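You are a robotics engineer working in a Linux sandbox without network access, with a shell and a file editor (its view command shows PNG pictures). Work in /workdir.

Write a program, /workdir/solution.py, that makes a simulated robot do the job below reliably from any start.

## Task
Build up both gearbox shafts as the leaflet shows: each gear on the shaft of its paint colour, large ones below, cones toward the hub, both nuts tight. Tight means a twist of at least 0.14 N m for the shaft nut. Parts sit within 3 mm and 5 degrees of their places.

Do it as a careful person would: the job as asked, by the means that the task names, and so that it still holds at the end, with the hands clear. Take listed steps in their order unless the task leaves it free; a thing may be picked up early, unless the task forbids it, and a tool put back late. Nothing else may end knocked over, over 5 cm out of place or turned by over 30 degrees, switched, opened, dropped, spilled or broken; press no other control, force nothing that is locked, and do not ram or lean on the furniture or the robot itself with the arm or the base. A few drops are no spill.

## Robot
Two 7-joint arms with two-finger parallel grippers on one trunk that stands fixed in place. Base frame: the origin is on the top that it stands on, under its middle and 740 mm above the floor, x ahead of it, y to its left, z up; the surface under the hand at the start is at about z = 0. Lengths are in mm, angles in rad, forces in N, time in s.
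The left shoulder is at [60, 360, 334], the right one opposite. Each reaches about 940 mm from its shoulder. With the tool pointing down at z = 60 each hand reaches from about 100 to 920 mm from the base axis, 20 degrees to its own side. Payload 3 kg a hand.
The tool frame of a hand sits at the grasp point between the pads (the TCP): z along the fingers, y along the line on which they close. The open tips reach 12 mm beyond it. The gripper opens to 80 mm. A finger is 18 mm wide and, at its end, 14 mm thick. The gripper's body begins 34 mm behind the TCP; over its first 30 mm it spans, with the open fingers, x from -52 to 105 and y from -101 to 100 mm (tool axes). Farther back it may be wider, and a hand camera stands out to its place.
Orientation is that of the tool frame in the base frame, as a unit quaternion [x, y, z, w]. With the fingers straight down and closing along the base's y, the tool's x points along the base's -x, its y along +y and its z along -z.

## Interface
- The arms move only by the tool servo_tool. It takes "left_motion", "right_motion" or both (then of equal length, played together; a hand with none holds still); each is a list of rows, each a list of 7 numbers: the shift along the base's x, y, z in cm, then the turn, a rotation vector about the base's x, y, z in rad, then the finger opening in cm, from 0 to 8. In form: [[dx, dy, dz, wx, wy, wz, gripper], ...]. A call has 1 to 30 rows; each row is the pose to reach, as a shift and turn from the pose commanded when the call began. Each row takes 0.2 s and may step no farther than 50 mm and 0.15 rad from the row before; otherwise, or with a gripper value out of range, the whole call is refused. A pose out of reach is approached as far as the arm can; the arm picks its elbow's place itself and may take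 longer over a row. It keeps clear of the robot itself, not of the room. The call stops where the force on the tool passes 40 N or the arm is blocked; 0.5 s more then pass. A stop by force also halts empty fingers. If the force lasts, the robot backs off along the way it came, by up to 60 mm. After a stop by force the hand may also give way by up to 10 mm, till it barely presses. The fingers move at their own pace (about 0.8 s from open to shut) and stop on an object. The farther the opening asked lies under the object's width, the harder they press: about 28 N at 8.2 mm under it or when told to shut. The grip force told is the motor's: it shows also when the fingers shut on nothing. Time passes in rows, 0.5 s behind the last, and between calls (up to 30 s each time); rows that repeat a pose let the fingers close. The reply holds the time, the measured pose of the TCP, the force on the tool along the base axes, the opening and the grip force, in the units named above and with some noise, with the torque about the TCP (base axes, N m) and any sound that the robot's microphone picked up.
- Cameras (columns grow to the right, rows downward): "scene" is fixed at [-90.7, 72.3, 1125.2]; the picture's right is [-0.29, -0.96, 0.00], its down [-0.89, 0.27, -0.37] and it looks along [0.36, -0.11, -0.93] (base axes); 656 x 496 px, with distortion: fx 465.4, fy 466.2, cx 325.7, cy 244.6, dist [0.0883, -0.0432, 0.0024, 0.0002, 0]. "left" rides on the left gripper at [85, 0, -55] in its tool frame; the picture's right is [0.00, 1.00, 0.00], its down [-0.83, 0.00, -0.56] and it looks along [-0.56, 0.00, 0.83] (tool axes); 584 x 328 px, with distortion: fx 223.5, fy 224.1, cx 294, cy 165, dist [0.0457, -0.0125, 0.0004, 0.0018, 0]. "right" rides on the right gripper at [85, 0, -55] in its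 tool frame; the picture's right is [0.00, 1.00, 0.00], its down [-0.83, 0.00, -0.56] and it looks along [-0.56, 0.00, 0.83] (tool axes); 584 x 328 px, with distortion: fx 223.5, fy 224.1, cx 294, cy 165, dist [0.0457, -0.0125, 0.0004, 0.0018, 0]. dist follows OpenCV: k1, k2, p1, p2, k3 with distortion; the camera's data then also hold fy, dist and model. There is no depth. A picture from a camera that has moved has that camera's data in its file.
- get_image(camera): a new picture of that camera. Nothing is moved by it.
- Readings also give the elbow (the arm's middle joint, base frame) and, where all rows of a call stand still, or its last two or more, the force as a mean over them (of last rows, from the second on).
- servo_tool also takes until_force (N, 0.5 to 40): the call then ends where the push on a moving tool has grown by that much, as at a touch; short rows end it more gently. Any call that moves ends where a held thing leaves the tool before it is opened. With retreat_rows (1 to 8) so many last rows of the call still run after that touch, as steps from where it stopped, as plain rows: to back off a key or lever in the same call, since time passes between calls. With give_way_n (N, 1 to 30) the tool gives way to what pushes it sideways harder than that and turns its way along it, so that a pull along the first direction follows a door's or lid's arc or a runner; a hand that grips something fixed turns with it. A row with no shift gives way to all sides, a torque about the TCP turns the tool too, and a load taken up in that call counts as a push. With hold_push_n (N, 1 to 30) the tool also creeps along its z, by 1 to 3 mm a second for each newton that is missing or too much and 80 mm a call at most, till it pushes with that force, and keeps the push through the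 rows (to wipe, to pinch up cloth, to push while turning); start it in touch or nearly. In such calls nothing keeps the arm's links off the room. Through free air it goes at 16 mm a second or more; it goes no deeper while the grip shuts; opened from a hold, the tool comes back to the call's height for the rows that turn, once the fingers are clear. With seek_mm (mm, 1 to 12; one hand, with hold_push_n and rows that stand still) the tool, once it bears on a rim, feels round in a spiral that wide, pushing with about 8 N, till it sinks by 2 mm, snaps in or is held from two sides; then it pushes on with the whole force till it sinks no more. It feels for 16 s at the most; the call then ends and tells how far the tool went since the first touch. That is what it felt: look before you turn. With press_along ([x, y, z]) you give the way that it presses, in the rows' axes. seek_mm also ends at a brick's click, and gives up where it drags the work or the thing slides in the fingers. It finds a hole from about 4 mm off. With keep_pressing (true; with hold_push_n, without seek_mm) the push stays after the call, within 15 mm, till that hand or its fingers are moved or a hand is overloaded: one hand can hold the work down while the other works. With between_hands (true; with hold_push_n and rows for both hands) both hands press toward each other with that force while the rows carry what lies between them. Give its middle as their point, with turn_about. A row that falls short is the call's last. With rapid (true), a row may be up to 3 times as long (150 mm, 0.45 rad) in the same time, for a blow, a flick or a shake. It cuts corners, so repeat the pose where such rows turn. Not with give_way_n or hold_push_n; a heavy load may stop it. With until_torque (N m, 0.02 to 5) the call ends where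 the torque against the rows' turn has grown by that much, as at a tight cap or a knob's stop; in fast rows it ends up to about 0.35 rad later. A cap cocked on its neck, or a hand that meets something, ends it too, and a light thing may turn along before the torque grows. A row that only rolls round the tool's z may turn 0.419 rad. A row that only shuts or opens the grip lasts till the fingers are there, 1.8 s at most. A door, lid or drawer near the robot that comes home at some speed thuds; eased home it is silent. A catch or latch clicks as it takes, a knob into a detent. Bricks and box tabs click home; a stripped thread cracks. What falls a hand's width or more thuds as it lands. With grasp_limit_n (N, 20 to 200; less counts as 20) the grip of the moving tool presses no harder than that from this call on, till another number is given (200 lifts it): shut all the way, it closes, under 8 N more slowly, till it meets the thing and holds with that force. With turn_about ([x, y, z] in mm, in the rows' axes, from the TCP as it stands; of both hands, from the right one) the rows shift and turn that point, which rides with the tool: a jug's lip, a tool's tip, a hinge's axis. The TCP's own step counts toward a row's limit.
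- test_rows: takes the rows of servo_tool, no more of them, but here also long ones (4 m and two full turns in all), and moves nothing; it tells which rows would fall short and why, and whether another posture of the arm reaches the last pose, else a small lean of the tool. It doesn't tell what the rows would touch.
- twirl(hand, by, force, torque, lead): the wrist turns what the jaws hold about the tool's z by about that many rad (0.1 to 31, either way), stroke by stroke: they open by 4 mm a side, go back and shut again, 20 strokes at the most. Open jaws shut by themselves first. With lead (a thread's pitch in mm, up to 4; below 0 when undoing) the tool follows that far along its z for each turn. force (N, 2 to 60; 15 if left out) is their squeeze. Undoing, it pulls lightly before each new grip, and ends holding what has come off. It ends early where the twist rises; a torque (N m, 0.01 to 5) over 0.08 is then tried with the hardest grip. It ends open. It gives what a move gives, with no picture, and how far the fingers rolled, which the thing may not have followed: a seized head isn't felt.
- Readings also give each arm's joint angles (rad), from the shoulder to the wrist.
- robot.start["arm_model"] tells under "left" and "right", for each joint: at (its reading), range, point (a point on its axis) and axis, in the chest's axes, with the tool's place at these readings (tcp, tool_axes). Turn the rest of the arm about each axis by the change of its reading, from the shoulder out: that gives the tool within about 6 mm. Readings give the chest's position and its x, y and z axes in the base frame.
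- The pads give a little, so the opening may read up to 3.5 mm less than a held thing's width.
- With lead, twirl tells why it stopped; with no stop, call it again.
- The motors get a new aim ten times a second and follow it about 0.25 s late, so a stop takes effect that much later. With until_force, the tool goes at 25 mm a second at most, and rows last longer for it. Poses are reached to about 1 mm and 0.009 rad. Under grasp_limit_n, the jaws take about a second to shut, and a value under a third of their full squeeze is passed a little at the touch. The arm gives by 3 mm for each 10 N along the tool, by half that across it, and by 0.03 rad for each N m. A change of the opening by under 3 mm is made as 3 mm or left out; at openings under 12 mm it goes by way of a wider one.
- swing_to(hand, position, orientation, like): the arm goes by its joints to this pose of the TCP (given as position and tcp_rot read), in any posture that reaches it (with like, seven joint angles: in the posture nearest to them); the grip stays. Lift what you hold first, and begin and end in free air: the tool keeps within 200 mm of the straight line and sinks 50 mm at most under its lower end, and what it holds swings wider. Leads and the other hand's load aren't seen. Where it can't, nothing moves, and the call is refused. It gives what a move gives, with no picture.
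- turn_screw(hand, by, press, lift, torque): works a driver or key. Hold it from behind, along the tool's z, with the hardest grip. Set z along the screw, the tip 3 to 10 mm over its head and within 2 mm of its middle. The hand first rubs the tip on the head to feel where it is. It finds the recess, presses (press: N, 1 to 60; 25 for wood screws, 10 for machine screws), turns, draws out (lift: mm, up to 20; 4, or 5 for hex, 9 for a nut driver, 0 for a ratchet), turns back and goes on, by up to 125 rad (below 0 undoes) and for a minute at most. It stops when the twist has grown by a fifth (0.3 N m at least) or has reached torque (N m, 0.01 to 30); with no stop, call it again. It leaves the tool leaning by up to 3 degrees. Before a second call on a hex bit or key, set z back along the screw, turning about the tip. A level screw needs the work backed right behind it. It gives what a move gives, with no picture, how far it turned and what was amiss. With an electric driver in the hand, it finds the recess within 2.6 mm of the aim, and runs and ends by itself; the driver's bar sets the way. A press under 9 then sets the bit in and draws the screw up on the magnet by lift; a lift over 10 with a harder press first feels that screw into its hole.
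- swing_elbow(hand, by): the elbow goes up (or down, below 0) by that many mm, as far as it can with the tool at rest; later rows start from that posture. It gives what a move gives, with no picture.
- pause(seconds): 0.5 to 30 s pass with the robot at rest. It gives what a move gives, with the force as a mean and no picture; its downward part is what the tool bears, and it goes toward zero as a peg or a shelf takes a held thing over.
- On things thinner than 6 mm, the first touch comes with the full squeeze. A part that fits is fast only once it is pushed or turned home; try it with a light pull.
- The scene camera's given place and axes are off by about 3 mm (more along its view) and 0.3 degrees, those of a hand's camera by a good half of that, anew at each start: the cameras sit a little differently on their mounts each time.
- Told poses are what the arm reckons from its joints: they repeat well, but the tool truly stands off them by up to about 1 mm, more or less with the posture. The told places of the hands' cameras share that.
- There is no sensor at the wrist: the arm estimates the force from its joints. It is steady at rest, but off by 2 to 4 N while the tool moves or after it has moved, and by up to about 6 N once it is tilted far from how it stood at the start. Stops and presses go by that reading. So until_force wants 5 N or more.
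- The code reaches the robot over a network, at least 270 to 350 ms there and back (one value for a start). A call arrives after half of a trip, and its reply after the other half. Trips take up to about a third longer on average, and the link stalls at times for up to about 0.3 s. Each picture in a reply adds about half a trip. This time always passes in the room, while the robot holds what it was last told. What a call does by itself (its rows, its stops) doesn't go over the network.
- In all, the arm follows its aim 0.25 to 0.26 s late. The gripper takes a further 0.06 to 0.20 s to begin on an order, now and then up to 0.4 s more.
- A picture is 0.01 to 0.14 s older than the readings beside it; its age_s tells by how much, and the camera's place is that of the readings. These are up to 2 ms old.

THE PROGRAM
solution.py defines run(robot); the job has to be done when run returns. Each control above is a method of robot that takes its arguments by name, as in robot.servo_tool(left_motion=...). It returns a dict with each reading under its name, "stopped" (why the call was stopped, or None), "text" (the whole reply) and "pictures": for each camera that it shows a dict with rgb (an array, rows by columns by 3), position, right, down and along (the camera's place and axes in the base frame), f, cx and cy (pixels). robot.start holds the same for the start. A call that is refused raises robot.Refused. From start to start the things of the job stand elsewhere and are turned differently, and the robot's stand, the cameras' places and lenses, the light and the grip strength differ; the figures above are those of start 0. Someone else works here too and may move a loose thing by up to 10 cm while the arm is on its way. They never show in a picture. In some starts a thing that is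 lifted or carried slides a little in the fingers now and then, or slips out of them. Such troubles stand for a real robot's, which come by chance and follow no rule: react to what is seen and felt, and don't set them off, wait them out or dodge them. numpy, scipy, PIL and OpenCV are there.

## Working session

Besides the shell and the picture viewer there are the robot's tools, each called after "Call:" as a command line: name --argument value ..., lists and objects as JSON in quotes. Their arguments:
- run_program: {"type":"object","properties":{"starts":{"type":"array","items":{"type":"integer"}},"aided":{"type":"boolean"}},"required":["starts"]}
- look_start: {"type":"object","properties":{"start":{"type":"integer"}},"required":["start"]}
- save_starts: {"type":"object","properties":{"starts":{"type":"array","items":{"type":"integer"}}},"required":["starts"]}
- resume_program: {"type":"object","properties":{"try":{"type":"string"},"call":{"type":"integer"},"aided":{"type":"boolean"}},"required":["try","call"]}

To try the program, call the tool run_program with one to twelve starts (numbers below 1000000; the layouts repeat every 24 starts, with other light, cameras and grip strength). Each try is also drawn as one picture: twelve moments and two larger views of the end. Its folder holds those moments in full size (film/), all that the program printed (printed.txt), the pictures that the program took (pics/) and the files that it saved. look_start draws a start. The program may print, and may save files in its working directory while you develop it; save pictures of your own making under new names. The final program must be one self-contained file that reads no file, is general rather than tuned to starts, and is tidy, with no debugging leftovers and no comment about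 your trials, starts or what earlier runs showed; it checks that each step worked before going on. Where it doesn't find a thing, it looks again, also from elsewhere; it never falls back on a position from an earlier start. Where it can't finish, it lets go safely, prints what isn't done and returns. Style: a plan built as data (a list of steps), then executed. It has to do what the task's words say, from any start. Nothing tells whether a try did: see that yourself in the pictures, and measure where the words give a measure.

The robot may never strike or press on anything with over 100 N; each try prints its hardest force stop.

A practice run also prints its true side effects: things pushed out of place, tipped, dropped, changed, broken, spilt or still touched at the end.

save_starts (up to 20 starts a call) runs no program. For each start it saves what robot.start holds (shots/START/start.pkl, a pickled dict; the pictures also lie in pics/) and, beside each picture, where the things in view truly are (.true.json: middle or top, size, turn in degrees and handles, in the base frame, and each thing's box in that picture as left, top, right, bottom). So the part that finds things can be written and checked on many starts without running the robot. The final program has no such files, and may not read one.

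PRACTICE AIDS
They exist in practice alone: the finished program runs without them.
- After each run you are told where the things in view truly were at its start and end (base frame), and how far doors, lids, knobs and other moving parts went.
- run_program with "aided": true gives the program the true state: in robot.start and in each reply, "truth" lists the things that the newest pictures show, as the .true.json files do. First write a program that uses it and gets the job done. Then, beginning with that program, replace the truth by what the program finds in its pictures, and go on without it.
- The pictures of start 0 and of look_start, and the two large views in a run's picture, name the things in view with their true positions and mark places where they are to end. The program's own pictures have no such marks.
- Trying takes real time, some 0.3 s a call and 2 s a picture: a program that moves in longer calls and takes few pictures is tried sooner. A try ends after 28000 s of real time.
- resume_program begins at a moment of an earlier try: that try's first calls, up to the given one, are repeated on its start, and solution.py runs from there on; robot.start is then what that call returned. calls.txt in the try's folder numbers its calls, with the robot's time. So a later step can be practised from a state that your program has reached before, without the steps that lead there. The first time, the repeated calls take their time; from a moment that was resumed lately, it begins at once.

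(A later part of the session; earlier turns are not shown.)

View /workdir/dev/a.png

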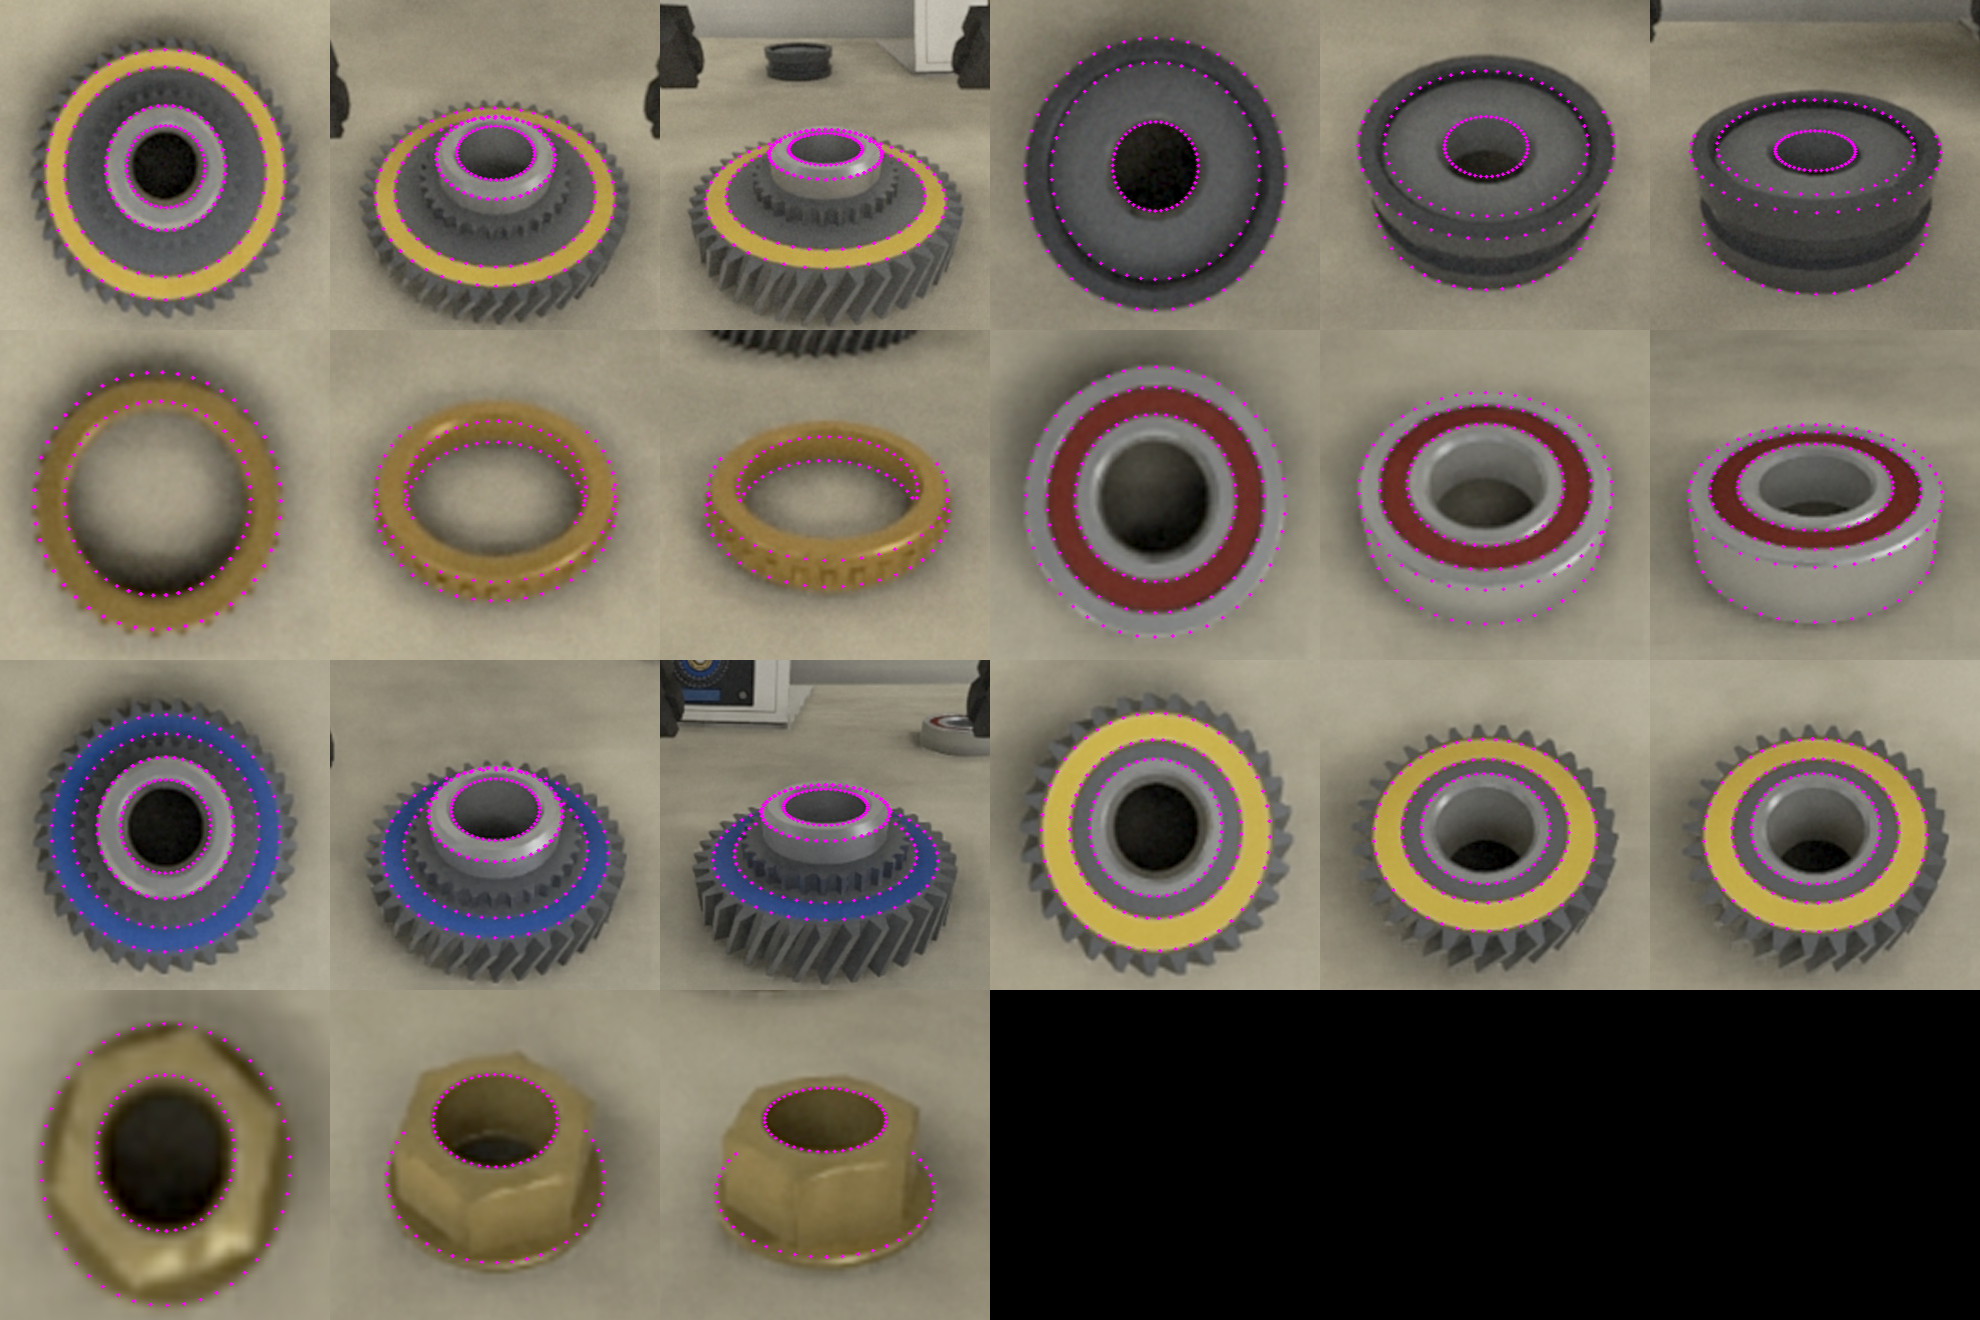

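```bash
cd /workdir && ls -la . src dev runs | head -100 && cat src/10_head.py src/30_arm.py
```

```text
.:
total 52
drwxr-xr-x  8 agent agent  4096 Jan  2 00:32 .
drwxr-xr-x 22 root  root   4096 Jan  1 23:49 ..
drwxr-xr-x  2 agent agent  4096 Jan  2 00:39 dev
drwxr-xr-x  2 agent agent  4096 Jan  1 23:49 pics
drwxr-xr-x  9 agent agent  4096 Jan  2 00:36 runs
drwxr-xr-x 42 agent agent  4096 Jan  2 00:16 shots
-rw-r--r--  1 agent agent 19324 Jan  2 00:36 solution.py
drwxr-xr-x  2 agent agent  4096 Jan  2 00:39 src
drwxr-xr-x  3 agent agent  4096 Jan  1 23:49 start0

dev:
total 28120
drwxr-xr-x 2 agent agent    4096 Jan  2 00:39 .
drwxr-xr-x 8 agent agent    4096 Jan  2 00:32 ..
-rw-r--r-- 1 agent agent 2606621 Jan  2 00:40 a.png
-rw-r--r-- 1 agent agent   95871 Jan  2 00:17 all.png
-rw-r--r-- 1 agent agent 1933462 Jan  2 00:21 b.png
-rw-r--r-- 1 agent agent    1542 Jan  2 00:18 base.py
-rw-r--r-- 1 agent agent    1423 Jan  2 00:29 cam.py
-rw-r--r-- 1 agent agent    1072 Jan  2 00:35 consts_tmp.py
-rw-r--r-- 1 agent agent     982 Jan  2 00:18 e1.py
-rw-r--r-- 1 agent agent    1243 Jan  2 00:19 e2.py
-rw-r--r-- 1 agent agent    1483 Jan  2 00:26 e3.py
-rw-r--r-- 1 agent agent     871 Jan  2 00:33 e4.py
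-rw-r--r-- 1 agent agent    1305 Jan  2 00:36 e5.py
-rw-r--r-- 1 agent agent     493 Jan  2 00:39 g1.py
-rw-r--r-- 1 agent agent    1315 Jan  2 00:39 g2.py
-rw-r--r-- 1 agent agent    3167 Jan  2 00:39 geo.py
-rw-r--r-- 1 agent agent    2454 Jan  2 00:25 kin.py
-rw-r--r-- 1 agent agent   60491 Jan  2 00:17 layouts.json
-rw-r--r-- 1 agent agent     538 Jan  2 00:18 leaf.py
-rw-r--r-- 1 agent agent 1766966 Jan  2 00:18 leaf0.png
-rw-r--r-- 1 agent agent 1925999 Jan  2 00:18 leaf1.png
-rw-r--r-- 1 agent agent 1906361 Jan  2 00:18 leaf2.png
-rw-r--r-- 1 agent agent 1747891 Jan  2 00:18 leaf3.png
-rw-r--r-- 1 agent agent 1665756 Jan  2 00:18 leaf4.png
-rw-r--r-- 1 agent agent 1648085 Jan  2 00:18 leaf5.png
-rw-r--r-- 1 agent agent 1780042 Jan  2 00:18 leaf6.png
-rw-r--r-- 1 agent agent 1829738 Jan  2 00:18 leaf7.png
-rw-r--r-- 1 agent agent 1715010 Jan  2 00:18 leaf8.png
-rw-r--r-- 1 agent agent 1528865 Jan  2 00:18 leaf9.png
-rw-r--r-- 1 agent agent 3259357 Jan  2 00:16 m0.png
-rw-r--r-- 1 agent agent 3207975 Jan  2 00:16 m1.png
-rw-r--r-- 1 agent agent     568 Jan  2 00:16 mont.py
-rw-r--r-- 1 agent agent     901 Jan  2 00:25 t1.py
-rw-r--r-- 1 agent agent    1803 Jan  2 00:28 t2.py
-rw-r--r-- 1 agent agent    2713 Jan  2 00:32 t3.py
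-rw-r--r-- 1 agent agent    1406 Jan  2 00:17 tab.py

runs:
total 36
drwxr-xr-x 9 agent agent 4096 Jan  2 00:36 .
drwxr-xr-x 8 agent agent 4096 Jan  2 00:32 ..
drwxr-xr-x 3 agent agent 4096 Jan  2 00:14 002_start1
drwxr-xr-x 4 agent agent 4096 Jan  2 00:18 004_start0
drwxr-xr-x 4 agent agent 4096 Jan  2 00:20 005_start0
drwxr-xr-x 4 agent agent 4096 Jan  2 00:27 006_start25
drwxr-xr-x 4 agent agent 4096 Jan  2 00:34 007_start0
drwxr-xr-x 4 agent agent 4096 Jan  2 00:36 008_start0
drwxr-xr-x 4 agent agent 4096 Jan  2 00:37 009_start0

src:
total 36
drwxr-xr-x 2 agent agent 4096 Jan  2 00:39 .
drwxr-xr-x 8 agent agent 4096 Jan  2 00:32 ..
-rw-r--r-- 1 agent agent 1352 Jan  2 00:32 10_head.py
-rw-r--r-- 1 agent agent 7538 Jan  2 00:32 30_arm.py
-rw-r--r-- 1 agent agent 8057 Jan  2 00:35 40_motion.py
-rw-r--r-- 1 agent agent 6633 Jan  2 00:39 50_view.py
"""Builds up both gearbox shafts as the leaflet shows.

The hand cameras survey the bench and measure the shafts. Each part is then looked at
from close by, picked up, measured in the fingers, threaded on its shaft and checked on
its seat. Last, the nuts are run down and tightened. Lengths are in mm, angles in rad.
"""
from dataclasses import dataclass, field

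import cv2
import numpy as np
from scipy.ndimage import gaussian_filter, map_coordinates
from scipy.optimize import least_squares
from scipy.sparse.csgraph import dijkstra
from scipy.spatial.transform import Rotation

HANDS = ("left", "right")
UP = np.array([0.0, 0.0, 1.0])


class Trouble(Exception):
    """A step did not go as it should."""


def unit(v):
    v = np.asarray(v, float)
    return v / np.linalg.norm(v, axis=-1, keepdims=True)


def turn(rotvec):
    return Rotation.from_rotvec(rotvec).as_matrix()


def tool_axes(yaw, tilt=0.0):
    """Fingers down, turned by yaw and tilted about the line of closing (camera up if > 0)."""
    return turn([0, 0, yaw]) @ turn([0, tilt, 0]) @ np.diag([-1.0, 1.0, -1.0])


def beads(start, end, radius):
    """A row of spheres (x, y, z, radius) that fills a capsule."""
    count = int(np.ceil(np.linalg.norm(np.subtract(end, start)) / radius)) + 1
    return np.column_stack([np.linspace(start, end, count), np.full(count, radius)])


# ---------------------------------------------------------------- arms and room

# Capsules (link, start, end, radius) from the arm's foot, with all joints at zero.
LINK_SHAPES = [
    (0, (-85, 0, 55), (0, 0, 55), 80), (0, (0, 0, 110), (0, 0, 140), 70),
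    (1, (0, 0, 190), (0, -70, 334), 58), (2, (0, 70, 334), (0, 0, 480), 58),
    (3, (0, 0, 530), (82, 52, 650), 58), (4, (82, -52, 650), (0, 0, 760), 58),
    (5, (0, 0, 790), (0, 10, 830), 56), (5, (0, 50, 860), (0, 90, 960), 34),
    (5, (0, 76, 1034), (0, 76, 1034), 54), (6, (0, 0, 1034), (0, 0, 1034), 52),
    (6, (-88, 0, 1000), (-88, 0, 1110), 46)]
# Capsules in the tool frame: palm, body, wrist handle, camera with its stalk.
HAND_SHAPES = [
    ((0, -82, -54), (0, 82, -54), 21), ((0, -72, -88), (0, 72, -88), 32),
    ((0, -65, -122), (0, 65, -122), 26), ((40, 0, -85), (85, 0, -57), 20)]
# The camera mast between the arms, in the base frame.
MAST = np.vstack([
    beads((0, 0, 10), (0, 0, 40), 48), beads((0, 0, 70), (0, 0, 90), 32),
    beads((-110, 0, 112), (48, 0, 112), 26), beads((-10, 0, 130), (-165, 0, 720), 28),
    beads((-165, 0, 720), (-165, 0, 900), 28), beads((-150, 0, 1000), (-150, 0, 1000), 130)])
REACH_LIMIT_X = 745.0


class Arm:
    """Kinematics and rough shape of one arm; every method takes a batch of postures."""

    def __init__(self, start, hand):
        model = start["arm_model"][hand]
        chest, axes = np.array(start["chest position"]), np.array(start["chest axes"])
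        self.at = np.array(model["at"])
        self.low, self.high = np.array(model["range"]).T
        self.points = chest + np.array(model["point"]) @ axes
        self.axes = unit(np.array(model["axis"]) @ axes)
        self.tcp = chest + np.array(model["tcp"]) @ axes
        self.tool = Rotation.from_matrix((np.array(model["tool_axes"]) @ axes).T).as_matrix()
        self.foot = self.points[0] * [1, 1, 0]
        self.side = np.sign(self.foot[1])

        turns, shifts = self.links(np.zeros(7))
        centres, radii, owners = [], [], []
        for link, *capsule in LINK_SHAPES:
            row = beads(*capsule)
            centres.append((row[:, :3] + self.foot - shifts[0, link]) @ turns[0, link])
            radii.append(row[:, 3])
            owners += [link] * len(row)
        for capsule in HAND_SHAPES:
            row = beads(*capsule)
            centres.append(self.tcp + row[:, :3] @ self.tool.T)
            radii.append(row[:, 3])
            owners += [7] * len(row)
        self.centres, self.radii, self.owners = np.vstack(centres), np.hstack(radii), np.array(owners)

    def links(self, q):
        """How each link has turned and shifted since the start."""
        q = np.atleast_2d(q)
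        turns, shifts = [np.tile(np.eye(3), (len(q), 1, 1))], [np.zeros((len(q), 3))]
        for j in range(7):
            step = turn(np.outer(q[:, j] - self.at[j], self.axes[j]))
            offset = self.points[j] - step @ self.points[j]
            shifts.append(shifts[-1] + np.einsum("nab,nb->na", turns[-1], offset))
            turns.append(turns[-1] @ step)
        return np.stack(turns, 1), np.stack(shifts, 1)

    def pose(self, q):
        turns, shifts = self.links(q)
        return turns[:, 7] @ self.tcp + shifts[:, 7], turns[:, 7] @ self.tool

    def spheres(self, q):
        turns, shifts = self.links(q)
        return np.einsum("nkab,kb->nka", turns[:, self.owners], self.centres) + shifts[:, self.owners]

    def slack(self, q):
        """The distance to the nearest joint limit."""
        return np.minimum(q - self.low, self.high - q).min(-1)

    def solve(self, position, axes, q, steps=40):
        """Postures near q that put the tool at the poses, and which of them get there."""
        q = np.array(np.atleast_2d(q), float)
        for left in range(steps, -1, -1):
            turns, shifts = self.links(q)
            tcp = turns[:, 7] @ self.tcp + shifts[:, 7]
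            twist = Rotation.from_matrix(axes @ (turns[:, 7] @ self.tool).transpose(0, 2, 1))
            error = np.hstack([(position - tcp) / 300, twist.as_rotvec()])
            if left == 0:
                return q, np.linalg.norm(error, axis=1) < 2e-3
            lines = np.einsum("njab,jb->nja", turns[:, :7], self.axes)
            pivots = np.einsum("njab,jb->nja", turns[:, :7], self.points) + shifts[:, :7]
            jac = np.concatenate([np.cross(lines, tcp[:, None] - pivots) / 300, lines], 2)
            inverse = jac @ np.linalg.inv(jac.transpose(0, 2, 1) @ jac + 1e-4 * np.eye(6))
            ease = np.maximum(self.low + 0.3 - q, 0) - np.maximum(q - self.high + 0.3, 0)
            ease *= 0.5 * (left > 4)
            step = ease + np.einsum("nja,na->nj", inverse, error - np.einsum("nja,nj->na", jac, ease))
            step /= np.maximum(1, np.abs(step).max(1, keepdims=True) / 0.4)
            q = np.clip(q + step, self.low + 0.02, self.high - 0.02)

    def bearing(self, position):
        return np.arctan2(position[1] - self.foot[1], position[0] - self.foot[0])

    def plain_posture(self, position, yaw):
        """A first guess with the elbow up and the wrist straight."""
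        bearing = self.bearing(position)
        middle = (self.low[6] + self.high[6]) / 2
        roll = (self.side * (yaw - bearing) - middle + np.pi) % (2 * np.pi) - np.pi + middle
        return np.array([-self.side * bearing, 0.2, 0.0, 2.1, 0.0, 0.85, roll])


@dataclass
class Room:
    """What the arms have to keep clear of."""
    leaflet: np.ndarray = None
    shafts: dict = field(default_factory=dict)
    loose: list = field(default_factory=list)

    def leaflet_gap(self, points):
        if self.leaflet is None:
            return np.maximum(470 - points[..., 0], points[..., 2] - LEAFLET_HEIGHT)
        x, y, z = np.moveaxis((points - [*self.leaflet[:2], 0]) @ turn([0, 0, self.leaflet[2]]), -1, 0)
        front = z * np.cos(LEAFLET_LEAN) - x * np.sin(LEAFLET_LEAN)
        across = np.maximum(front, z - LEAFLET_HEIGHT)
        aside = np.abs(y) - LEAFLET_WIDTH / 2
        return np.hypot(np.maximum(across, 0), np.maximum(aside, 0)) + np.minimum(np.maximum(across, aside), 0)

    def gap(self, points, skip=None):
        """The distance from points to the nearest thing on the bench, but for skip."""
        gap = np.minimum(self.leaflet_gap(points), REACH_LIMIT_X - points[..., 0])
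        drums = [(part.place, part.kind.radius, part.kind.height) for part in self.loose if part is not skip]
        for shaft in self.shafts.values():
            if shaft is not skip:
                drums += [(shaft.place, 14, SHAFT_TOP), (shaft.place, *shaft.bulk)]
        for place, radius, top in drums:
            out = np.linalg.norm(points[..., :2] - place[:2], axis=-1) - radius
            over = points[..., 2] - top
            gap = np.minimum(gap, np.hypot(np.maximum(out, 0), np.maximum(over, 0)))
        if len(self.shafts) == 2:
            a, b = (shaft.place[:2] for shaft in self.shafts.values())
            along = unit(b - a)
            local = (points[..., :2] - (a + b) / 2) @ np.array([along, [-along[1], along[0]]]).T
            beyond = np.concatenate([np.abs(local) - PLATE_HALF, points[..., 2:] - PLATE_TOP], -1)
            gap = np.minimum(gap, np.linalg.norm(np.maximum(beyond, 0), axis=-1))
        return gap


def sphere_gap(centres, radii, others, other_radii):
    """The least gap between two sets of spheres, for each posture."""
    between = np.linalg.norm(centres[:, :, None] - others[:, None], axis=-1)
    return (between - radii[:, None] - other_radii).min((1, 2))
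```

```bash
cd /workdir && cat src/40_motion.py src/50_view.py dev/consts_tmp.py
```

```text
# ---------------------------------------------------------------- moving

PARKED = np.array([-1.2, -0.2, 0.0, 2.2, 0.0, 1.14, 0.0])
FULLY_OPEN = 80.0


def other(hand):
    return "right" if hand == "left" else "left"


class Mover:
    """Moves the hands, and keeps the latest readings."""

    def __init__(self, robot, room):
        self.robot, self.room, self.reading = robot, room, robot.start
        self.arms = {hand: Arm(robot.start, hand) for hand in HANDS}
        self.aim = {hand: self.pose(hand) for hand in HANDS}
        self.asked = {hand: FULLY_OPEN for hand in HANDS}
        self.load = {hand: None for hand in HANDS}

    def pose(self, hand):
        return (np.array(self.reading[f"{hand}_position"], float),
                Rotation.from_quat(self.reading[f"{hand}_tcp_rot"]).as_matrix())

    def posture(self, hand):
        return np.array(self.reading[f"{hand}_joint angles"], float)

    def width(self, hand):
        return self.reading[f"{hand}_grip_width"]

    def call(self, control, **arguments):
        try:
            self.reading = getattr(self.robot, control)(**arguments)
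        except self.robot.Refused as refusal:
            raise Trouble(f"{control} was refused: {refusal}") from None
        return self.reading

    def margin(self, hand, q, opening=None, skip=None):
        """How much room to spare (mm, below 0 for too little) the arm has in each posture."""
        arm, idle = self.arms[hand], self.arms[other(hand)]
        centres, radii = arm.spheres(q), arm.radii
        half = (self.width(hand) if opening is None else opening) / 2 + 7
        tips = np.vstack([beads((0, side * half, 2), (0, side * half, -24), 10) for side in (-1, 1)])
        if self.load[hand] is not None:
            tips = np.vstack([tips, self.load[hand]])
        position, axes = arm.pose(q)
        tip_centres = position[:, None] + np.einsum("nab,kb->nka", axes, tips[:, :3])
        near, far, end = arm.owners <= 2, arm.owners >= 3, arm.owners >= 5
        moving = np.concatenate([centres[:, far], tip_centres], 1)
        moving_radii = np.hstack([radii[far], tips[:, 3]])
        return np.min([
            sphere_gap(centres[:, end], radii[end], centres[:, near], radii[near]) - 25,
            sphere_gap(moving, moving_radii, idle.spheres(self.posture(other(hand))), idle.radii) - 25,
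            sphere_gap(moving, moving_radii, MAST[None, :, :3], MAST[:, 3]) - 12,
            (self.room.gap(centres[:, far], skip) - radii[far]).min(1) - 10,
            (centres[:, far, 2] - radii[far]).min(1) - 5,
            2 * (self.room.gap(tip_centres, skip) - tips[:, 3]).min(1) - 6,
            300 * (arm.slack(q) - 0.03)], 0)

    def stopovers(self, hand, ends):
        """Postures that a swing may pass through: over its ends, and high over the bench."""
        arm = self.arms[hand]
        places, axes, seeds = [], [], []
        for q in ends:
            (position,), (now,) = arm.pose(q)
            outward = unit((position - arm.foot) * [1, 1, 0])
            for rise in (40, 100, 180):
                for out in (-80, 0, 70, 150):
                    places.append(position + rise * UP + out * outward)
                    axes.append(now)
                    seeds.append(q)
            for reach, height in ((330, 260), (420, 330), (520, 330)):
                places.append(arm.foot + reach * outward + height * UP)
                axes.append(tool_axes(arm.bearing(position)))
                seeds.append(arm.plain_posture(position, arm.bearing(position)))
        q, found = arm.solve(np.array(places), np.array(axes), np.array(seeds), 25)
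        rolled = [np.append(via[:6], end[6]) for via in q[found] if abs(via[4]) < 0.3 for end in ends]
        q = np.vstack([q[found], np.reshape(rolled, (-1, 7)), np.linspace(*ends, 7)[2:5]])
        return q[self.margin(hand, q) > 10]

    def swing_is_clear(self, hand, start, end):
        share = np.linspace(0, 1, max(8, int(np.abs(end - start).max() / 0.05)))
        q = start + share[:, None] * (end - start)
        path, _ = self.arms[hand].pose(q)
        line = path[0] + share[:, None] * (path[-1] - path[0])
        if np.linalg.norm(path - line, axis=1).max() > 180 or path[:, 2].min() < line[:, 2].min() - 20:
            return False
        margin = self.margin(hand, q)
        travelled = np.linalg.norm(path - path[0], axis=1), np.linalg.norm(path - path[-1], axis=1)
        wanted = np.minimum(margin[0] - 3 + 0.1 * travelled[0], margin[-1] - 3 + 0.1 * travelled[1])
        return bool((margin >= np.minimum(wanted, 15)).all())

    def swing(self, hand, goal):
        """Goes by the joints to a posture, along the shortest clear chain of swings."""
        arm, start = self.arms[hand], self.posture(hand)
        if np.abs(goal - start).max() < 0.02:
            return
        nodes = np.array([start, goal])
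        if self.swing_is_clear(hand, start, goal) and self.try_swing(hand, goal):
            return
        nodes = np.vstack([nodes, self.stopovers(hand, nodes)])
        cost = np.linalg.norm((nodes[:, None] - nodes) * [1.5, 1.5, 1, 1, 0.7, 0.7, 0.4], axis=-1) + 0.5
        cost[0, 1] = cost[1, 0] = 0
        here, cleared, refusals = 0, set(), 0
        while here != 1:
            toward = dijkstra(cost, indices=1, return_predecessors=True)[1]
            if toward[here] < 0 or refusals > 5:
                raise Trouble(f"the {hand} arm finds no clear way")
            node = here
            while node != 1 and ((node, toward[node]) in cleared
                                 or self.swing_is_clear(hand, nodes[node], nodes[toward[node]])):
                cleared.add((node, toward[node]))
                node = toward[node]
            if node == 1:
                if self.try_swing(hand, nodes[toward[here]]):
                    here = toward[here]
                    continue
                node, refusals = here, refusals + 1
            cost[node, toward[node]] = cost[toward[node], node] = 0

    def try_swing(self, hand, q):
        (position,), (axes,) = self.arms[hand].pose(q)
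        try:
            self.call("swing_to", hand=hand, position=position.tolist(), like=q.tolist(),
                      orientation=Rotation.from_matrix(axes).as_quat().tolist())
        except Trouble:
            return False
        self.aim[hand] = position, axes
        if self.reading["stopped"]:
            self.aim[hand] = self.pose(hand)
            raise Trouble(f"the {hand} arm was stopped: {self.reading['stopped']}")
        return True

    def rows(self, hand, position, axes, pace):
        start, start_axes = self.aim[hand]
        shift, twist = position - start, Rotation.from_matrix(axes @ start_axes.T).as_rotvec()
        count = int(np.clip(np.ceil(max(np.linalg.norm(shift) / pace, np.linalg.norm(twist) / 0.12)), 1, 26))
        return [[*(shift * i / count / 10).tolist(), *(twist * i / count).tolist(), self.asked[hand] / 10]
                for i in range(1, count + 1)]

    def glide(self, hand, position=None, axes=None, opening=None, pace=25, rest=0, **options):
        """Moves the tool in a straight line; tells whether it got there."""
        position = self.aim[hand][0] if position is None else np.asarray(position, float)
        axes = self.aim[hand][1] if axes is None else axes
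        if opening is not None:
            self.asked[hand] = float(np.clip(opening, 0, FULLY_OPEN))
        rows = self.rows(hand, position, axes, pace)
        self.call("servo_tool", **{f"{hand}_motion": rows + rows[-1:] * rest}, **options)
        arrived = not self.reading["stopped"] and np.linalg.norm(self.pose(hand)[0] - position) < 4
        self.aim[hand] = (position, axes) if arrived else self.pose(hand)
        return arrived

    def posture_for(self, hand, position, axes, seed):
        q, found = self.arms[hand].solve(np.asarray(position, float), axes, seed)
        if not found[0]:
            raise Trouble(f"the {hand} hand cannot reach {np.round(position)}")
        return q[0]

    def park(self, hand):
        self.swing(hand, PARKED)


# ---------------------------------------------------------------- pictures

class View:
    """A picture with its camera. A mount is a correction (shift, turn) in the camera's axes."""

    def __init__(self, picture, mount=None, tool=None):
        self.picture = picture
        self.rgb = picture["rgb"].astype(np.float32)
        self.set_mount(np.zeros(6) if mount is None else mount)
        self.free = np.ones(self.rgb.shape[:2], np.uint8)
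        if tool is not None:
            self.mask_fingers(*tool)

    def set_mount(self, mount):
        told = np.array([self.picture[axis] for axis in ("right", "down", "along")], float).T
        told = Rotation.from_matrix(told).as_matrix()
        self.centre = np.array(self.picture["position"], float) + told @ mount[:3]
        self.axes = told @ turn(mount[3:])

    def mask_fingers(self, position, axes, opening):
        for side in (-1, 1):
            corners = np.array([(x, side * (opening / 2 + y), z) for x in (-12, 12)
                                for y, z in ((-2.5, 14), (17, 14), (-2.5, -14), (5, -45), (36, -45))])
            outline = cv2.convexHull(self.project(position + corners @ axes.T).astype(np.int32))
            cv2.fillConvexPoly(self.free, outline, 0)

    def project(self, points):
        lens = self.picture
        local = (points - self.centre) @ self.axes
        flat = np.clip(local[..., :2] / np.maximum(local[..., 2:], 1e-3), -1.5, 1.5)
        x, y = flat[..., 0], flat[..., 1]
        k1, k2, p1, p2, k3 = lens.get("dist", np.zeros(5))
        r2 = x * x + y * y
        gain = 1 + r2 * (k1 + r2 * (k2 + r2 * k3))
        u = x * gain + 2 * p1 * x * y + p2 * (r2 + 2 * x * x)
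        v = y * gain + 2 * p2 * x * y + p1 * (r2 + 2 * y * y)
        return np.stack([u * lens["f"] + lens["cx"], v * lens.get("fy", lens["f"]) + lens["cy"]], -1)

    @staticmethod
    def sample(image, pixels):
        if not len(pixels):
            return np.zeros(pixels.shape[:-1] + image.shape[2:], np.float32)
        flat = pixels.reshape(len(pixels), -1, 2).astype(np.float32)
        values = cv2.remap(image, flat, None, cv2.INTER_LINEAR, borderMode=cv2.BORDER_CONSTANT)
        return values.reshape(pixels.shape[:-1] + image.shape[2:])

    def shows(self, pixels):
        return self.sample(self.free.astype(np.float32), pixels) > 0.99


def outline(shape, place, axes, eye):
    """Points on the edges of a round shape that can be seen from eye, and steps outward from them.

    Both are in the shape's own frame, whose z is its axis.
    """
    eye = (eye - place) @ axes
    points, along = [], []
    for radius, height in shape.rims:
        angle = np.linspace(0, 2 * np.pi, 48, endpoint=False)
        points.append(np.column_stack([radius * np.cos(angle), radius * np.sin(angle), np.full(48, height)]))
        along.append(np.column_stack([-np.sin(angle), np.cos(angle), np.zeros(48)]))
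    for radius, low, high in shape.walls:
        graze = np.arccos(min(1, radius / np.hypot(*eye[:2])))
        for angle in np.arctan2(eye[1], eye[0]) + np.array([-graze, graze]):
            count = int((high - low) / 2.5) + 2
            foot = radius * np.array([np.cos(angle), np.sin(angle), 0])
            points.append(np.linspace(foot + low * UP, foot + high * UP, count))
            along.append(np.tile(UP, (count, 1)))
    points, along = np.vstack(points), np.vstack(along)
    sight = points[:, None] + unit(eye - points)[:, None] * np.geomspace(0.5, 130, 60)[:, None]
    out, up = np.hypot(sight[..., 0], sight[..., 1]), sight[..., 2]
    hidden = np.zeros(len(points), bool)
    for inner, outer, low, high in shape.solids:
        hidden |= ((out > inner + 0.3) & (out < outer - 0.3) & (up > low + 0.3) & (up < high - 0.3)).any(1)
    return points[~hidden], along[~hidden]


def find_edges(view, shape, place, axes, search):
    """Where the picture has the edges of a shape, within search pixels of where they should be."""
    points, along = outline(shape, place, axes, view.centre)
    pixels = view.project(place + points @ axes.T)
    tangent = unit(view.project(place + (points + 0.1 * along) @ axes.T) - pixels)
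    normal = tangent[:, ::-1] * [1, -1]
    offsets = np.arange(-search - 2, search + 2.01, 0.25)
    strip = (pixels[:, None, None] + offsets[:, None, None] * normal[:, None, None]
             + np.array([-1.0, 0.0, 1.0])[:, None] * tangent[:, None, None])
    colours = view.sample(np.sqrt(view.rgb), strip).mean(2)
    slope = np.linalg.norm(gaussian_filter(colours, (0, 2.5, 0), order=(0, 1, 0), mode="nearest"), axis=-1) * 4
    peak = (slope[:, 1:-1] > slope[:, :-2]) & (slope[:, 1:-1] >= slope[:, 2:]) & (np.abs(offsets[1:-1]) <= search)
    rating = peak * slope[:, 1:-1] * np.exp(-0.5 * (offsets[1:-1] / search) ** 2)
    best, row = rating.argmax(1) + 1, np.arange(len(points))
    before, top, after = slope[row, best - 1], slope[row, best], slope[row, best + 1]
    offset = offsets[best] + 0.125 * (before - after) / np.minimum(before - 2 * top + after, -1e-6)
    seen = view.shows(strip[:, :, 1]).all(1)
    found = seen & (rating.max(1) > 0.25)
    return Edges(points[found], (pixels + offset[:, None] * normal)[found], normal[found],
                 np.minimum(top[found] / 1.5, 1.0), int(seen.sum()))


@dataclass
class Edges:
    points: np.ndarray
    pixels: np.ndarray
    normals: np.ndarray
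    weights: np.ndarray
    expected: int

    def misses(self, view, place, axes):
        return ((view.project(place + self.points @ axes.T) - self.pixels) * self.normals).sum(1)


def fit_edges(sightings, guess, spread, searches=(4, 2.5, 1.5)):
    """Fits unknowns to the edges in pictures; returns them and the share of edges that match.

    sightings(unknowns) lists (view, shape, place, axes); spread tells how far off guess may be.
    """
    guess = unknowns = np.array(guess, float)
    for search in searches:
        edges = [find_edges(*sighting, search) for sighting in sightings(unknowns)]
        weights = np.hstack([found.weights for found in edges])

        def misses(values):
            return np.hstack([found.misses(view, place, axes)
                              for found, (view, _, place, axes) in zip(edges, sightings(values))])

        def residuals(values):
            miss = misses(values)
            softened = np.sign(miss) * np.sqrt(np.log1p((3 * miss / search) ** 2))
            return np.hstack([weights * softened, (values - guess) / spread])

        unknowns = least_squares(residuals, unknowns, x_scale=spread, max_nfev=12).x
    return unknowns, (np.abs(misses(unknowns)) < 0.8).sum() / max(sum(e.expected for e in edges), 30)

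LEAFLET_HEIGHT=265.; LEAFLET_WIDTH=420.; LEAFLET_LEAN=np.radians(63); SHAFT_TOP=135.; PLATE_HALF=np.array([136.,56.]); PLATE_TOP=12.
import pickle,time
from types import SimpleNamespace as NS
np.set_printoptions(precision=2,suppress=True,linewidth=150)
def room0(robot):
    d=robot.start['truth']; d=d['things'] if isinstance(d,dict) else d
    lf=[t for t in d if t['name']=='leaflet'][0]; yw=np.radians(lf['yaw']+90)
    room=Room(leaflet=np.array([lf['centre'][0]-96.5*np.cos(yw),lf['centre'][1]-96.5*np.sin(yw),yw]))
    room.loose=[NS(name=t['name'],place=np.array(t['centre'],float)*[1,1,0],kind=NS(radius=t['size'][0]/2,height=t['size'][2])) for t in d if t['name']!='leaflet']
    room.shafts={'yellow':NS(place=np.array([356.5,77.5,0]),bulk=(30,32)),'blue':NS(place=np.array([357.5,-62.5,0]),bulk=(30,32))}
    return room
def pic(m,c,name):
    r=m.robot.get_image(camera=c); p=dict(r['pictures'][c]); p['truth']=r.get('truth'); p['reading']={k:v for k,v in m.reading.items() if k not in('pictures','truth')}
    pickle.dump(p,open(name+'.pkl','wb')); return p
```

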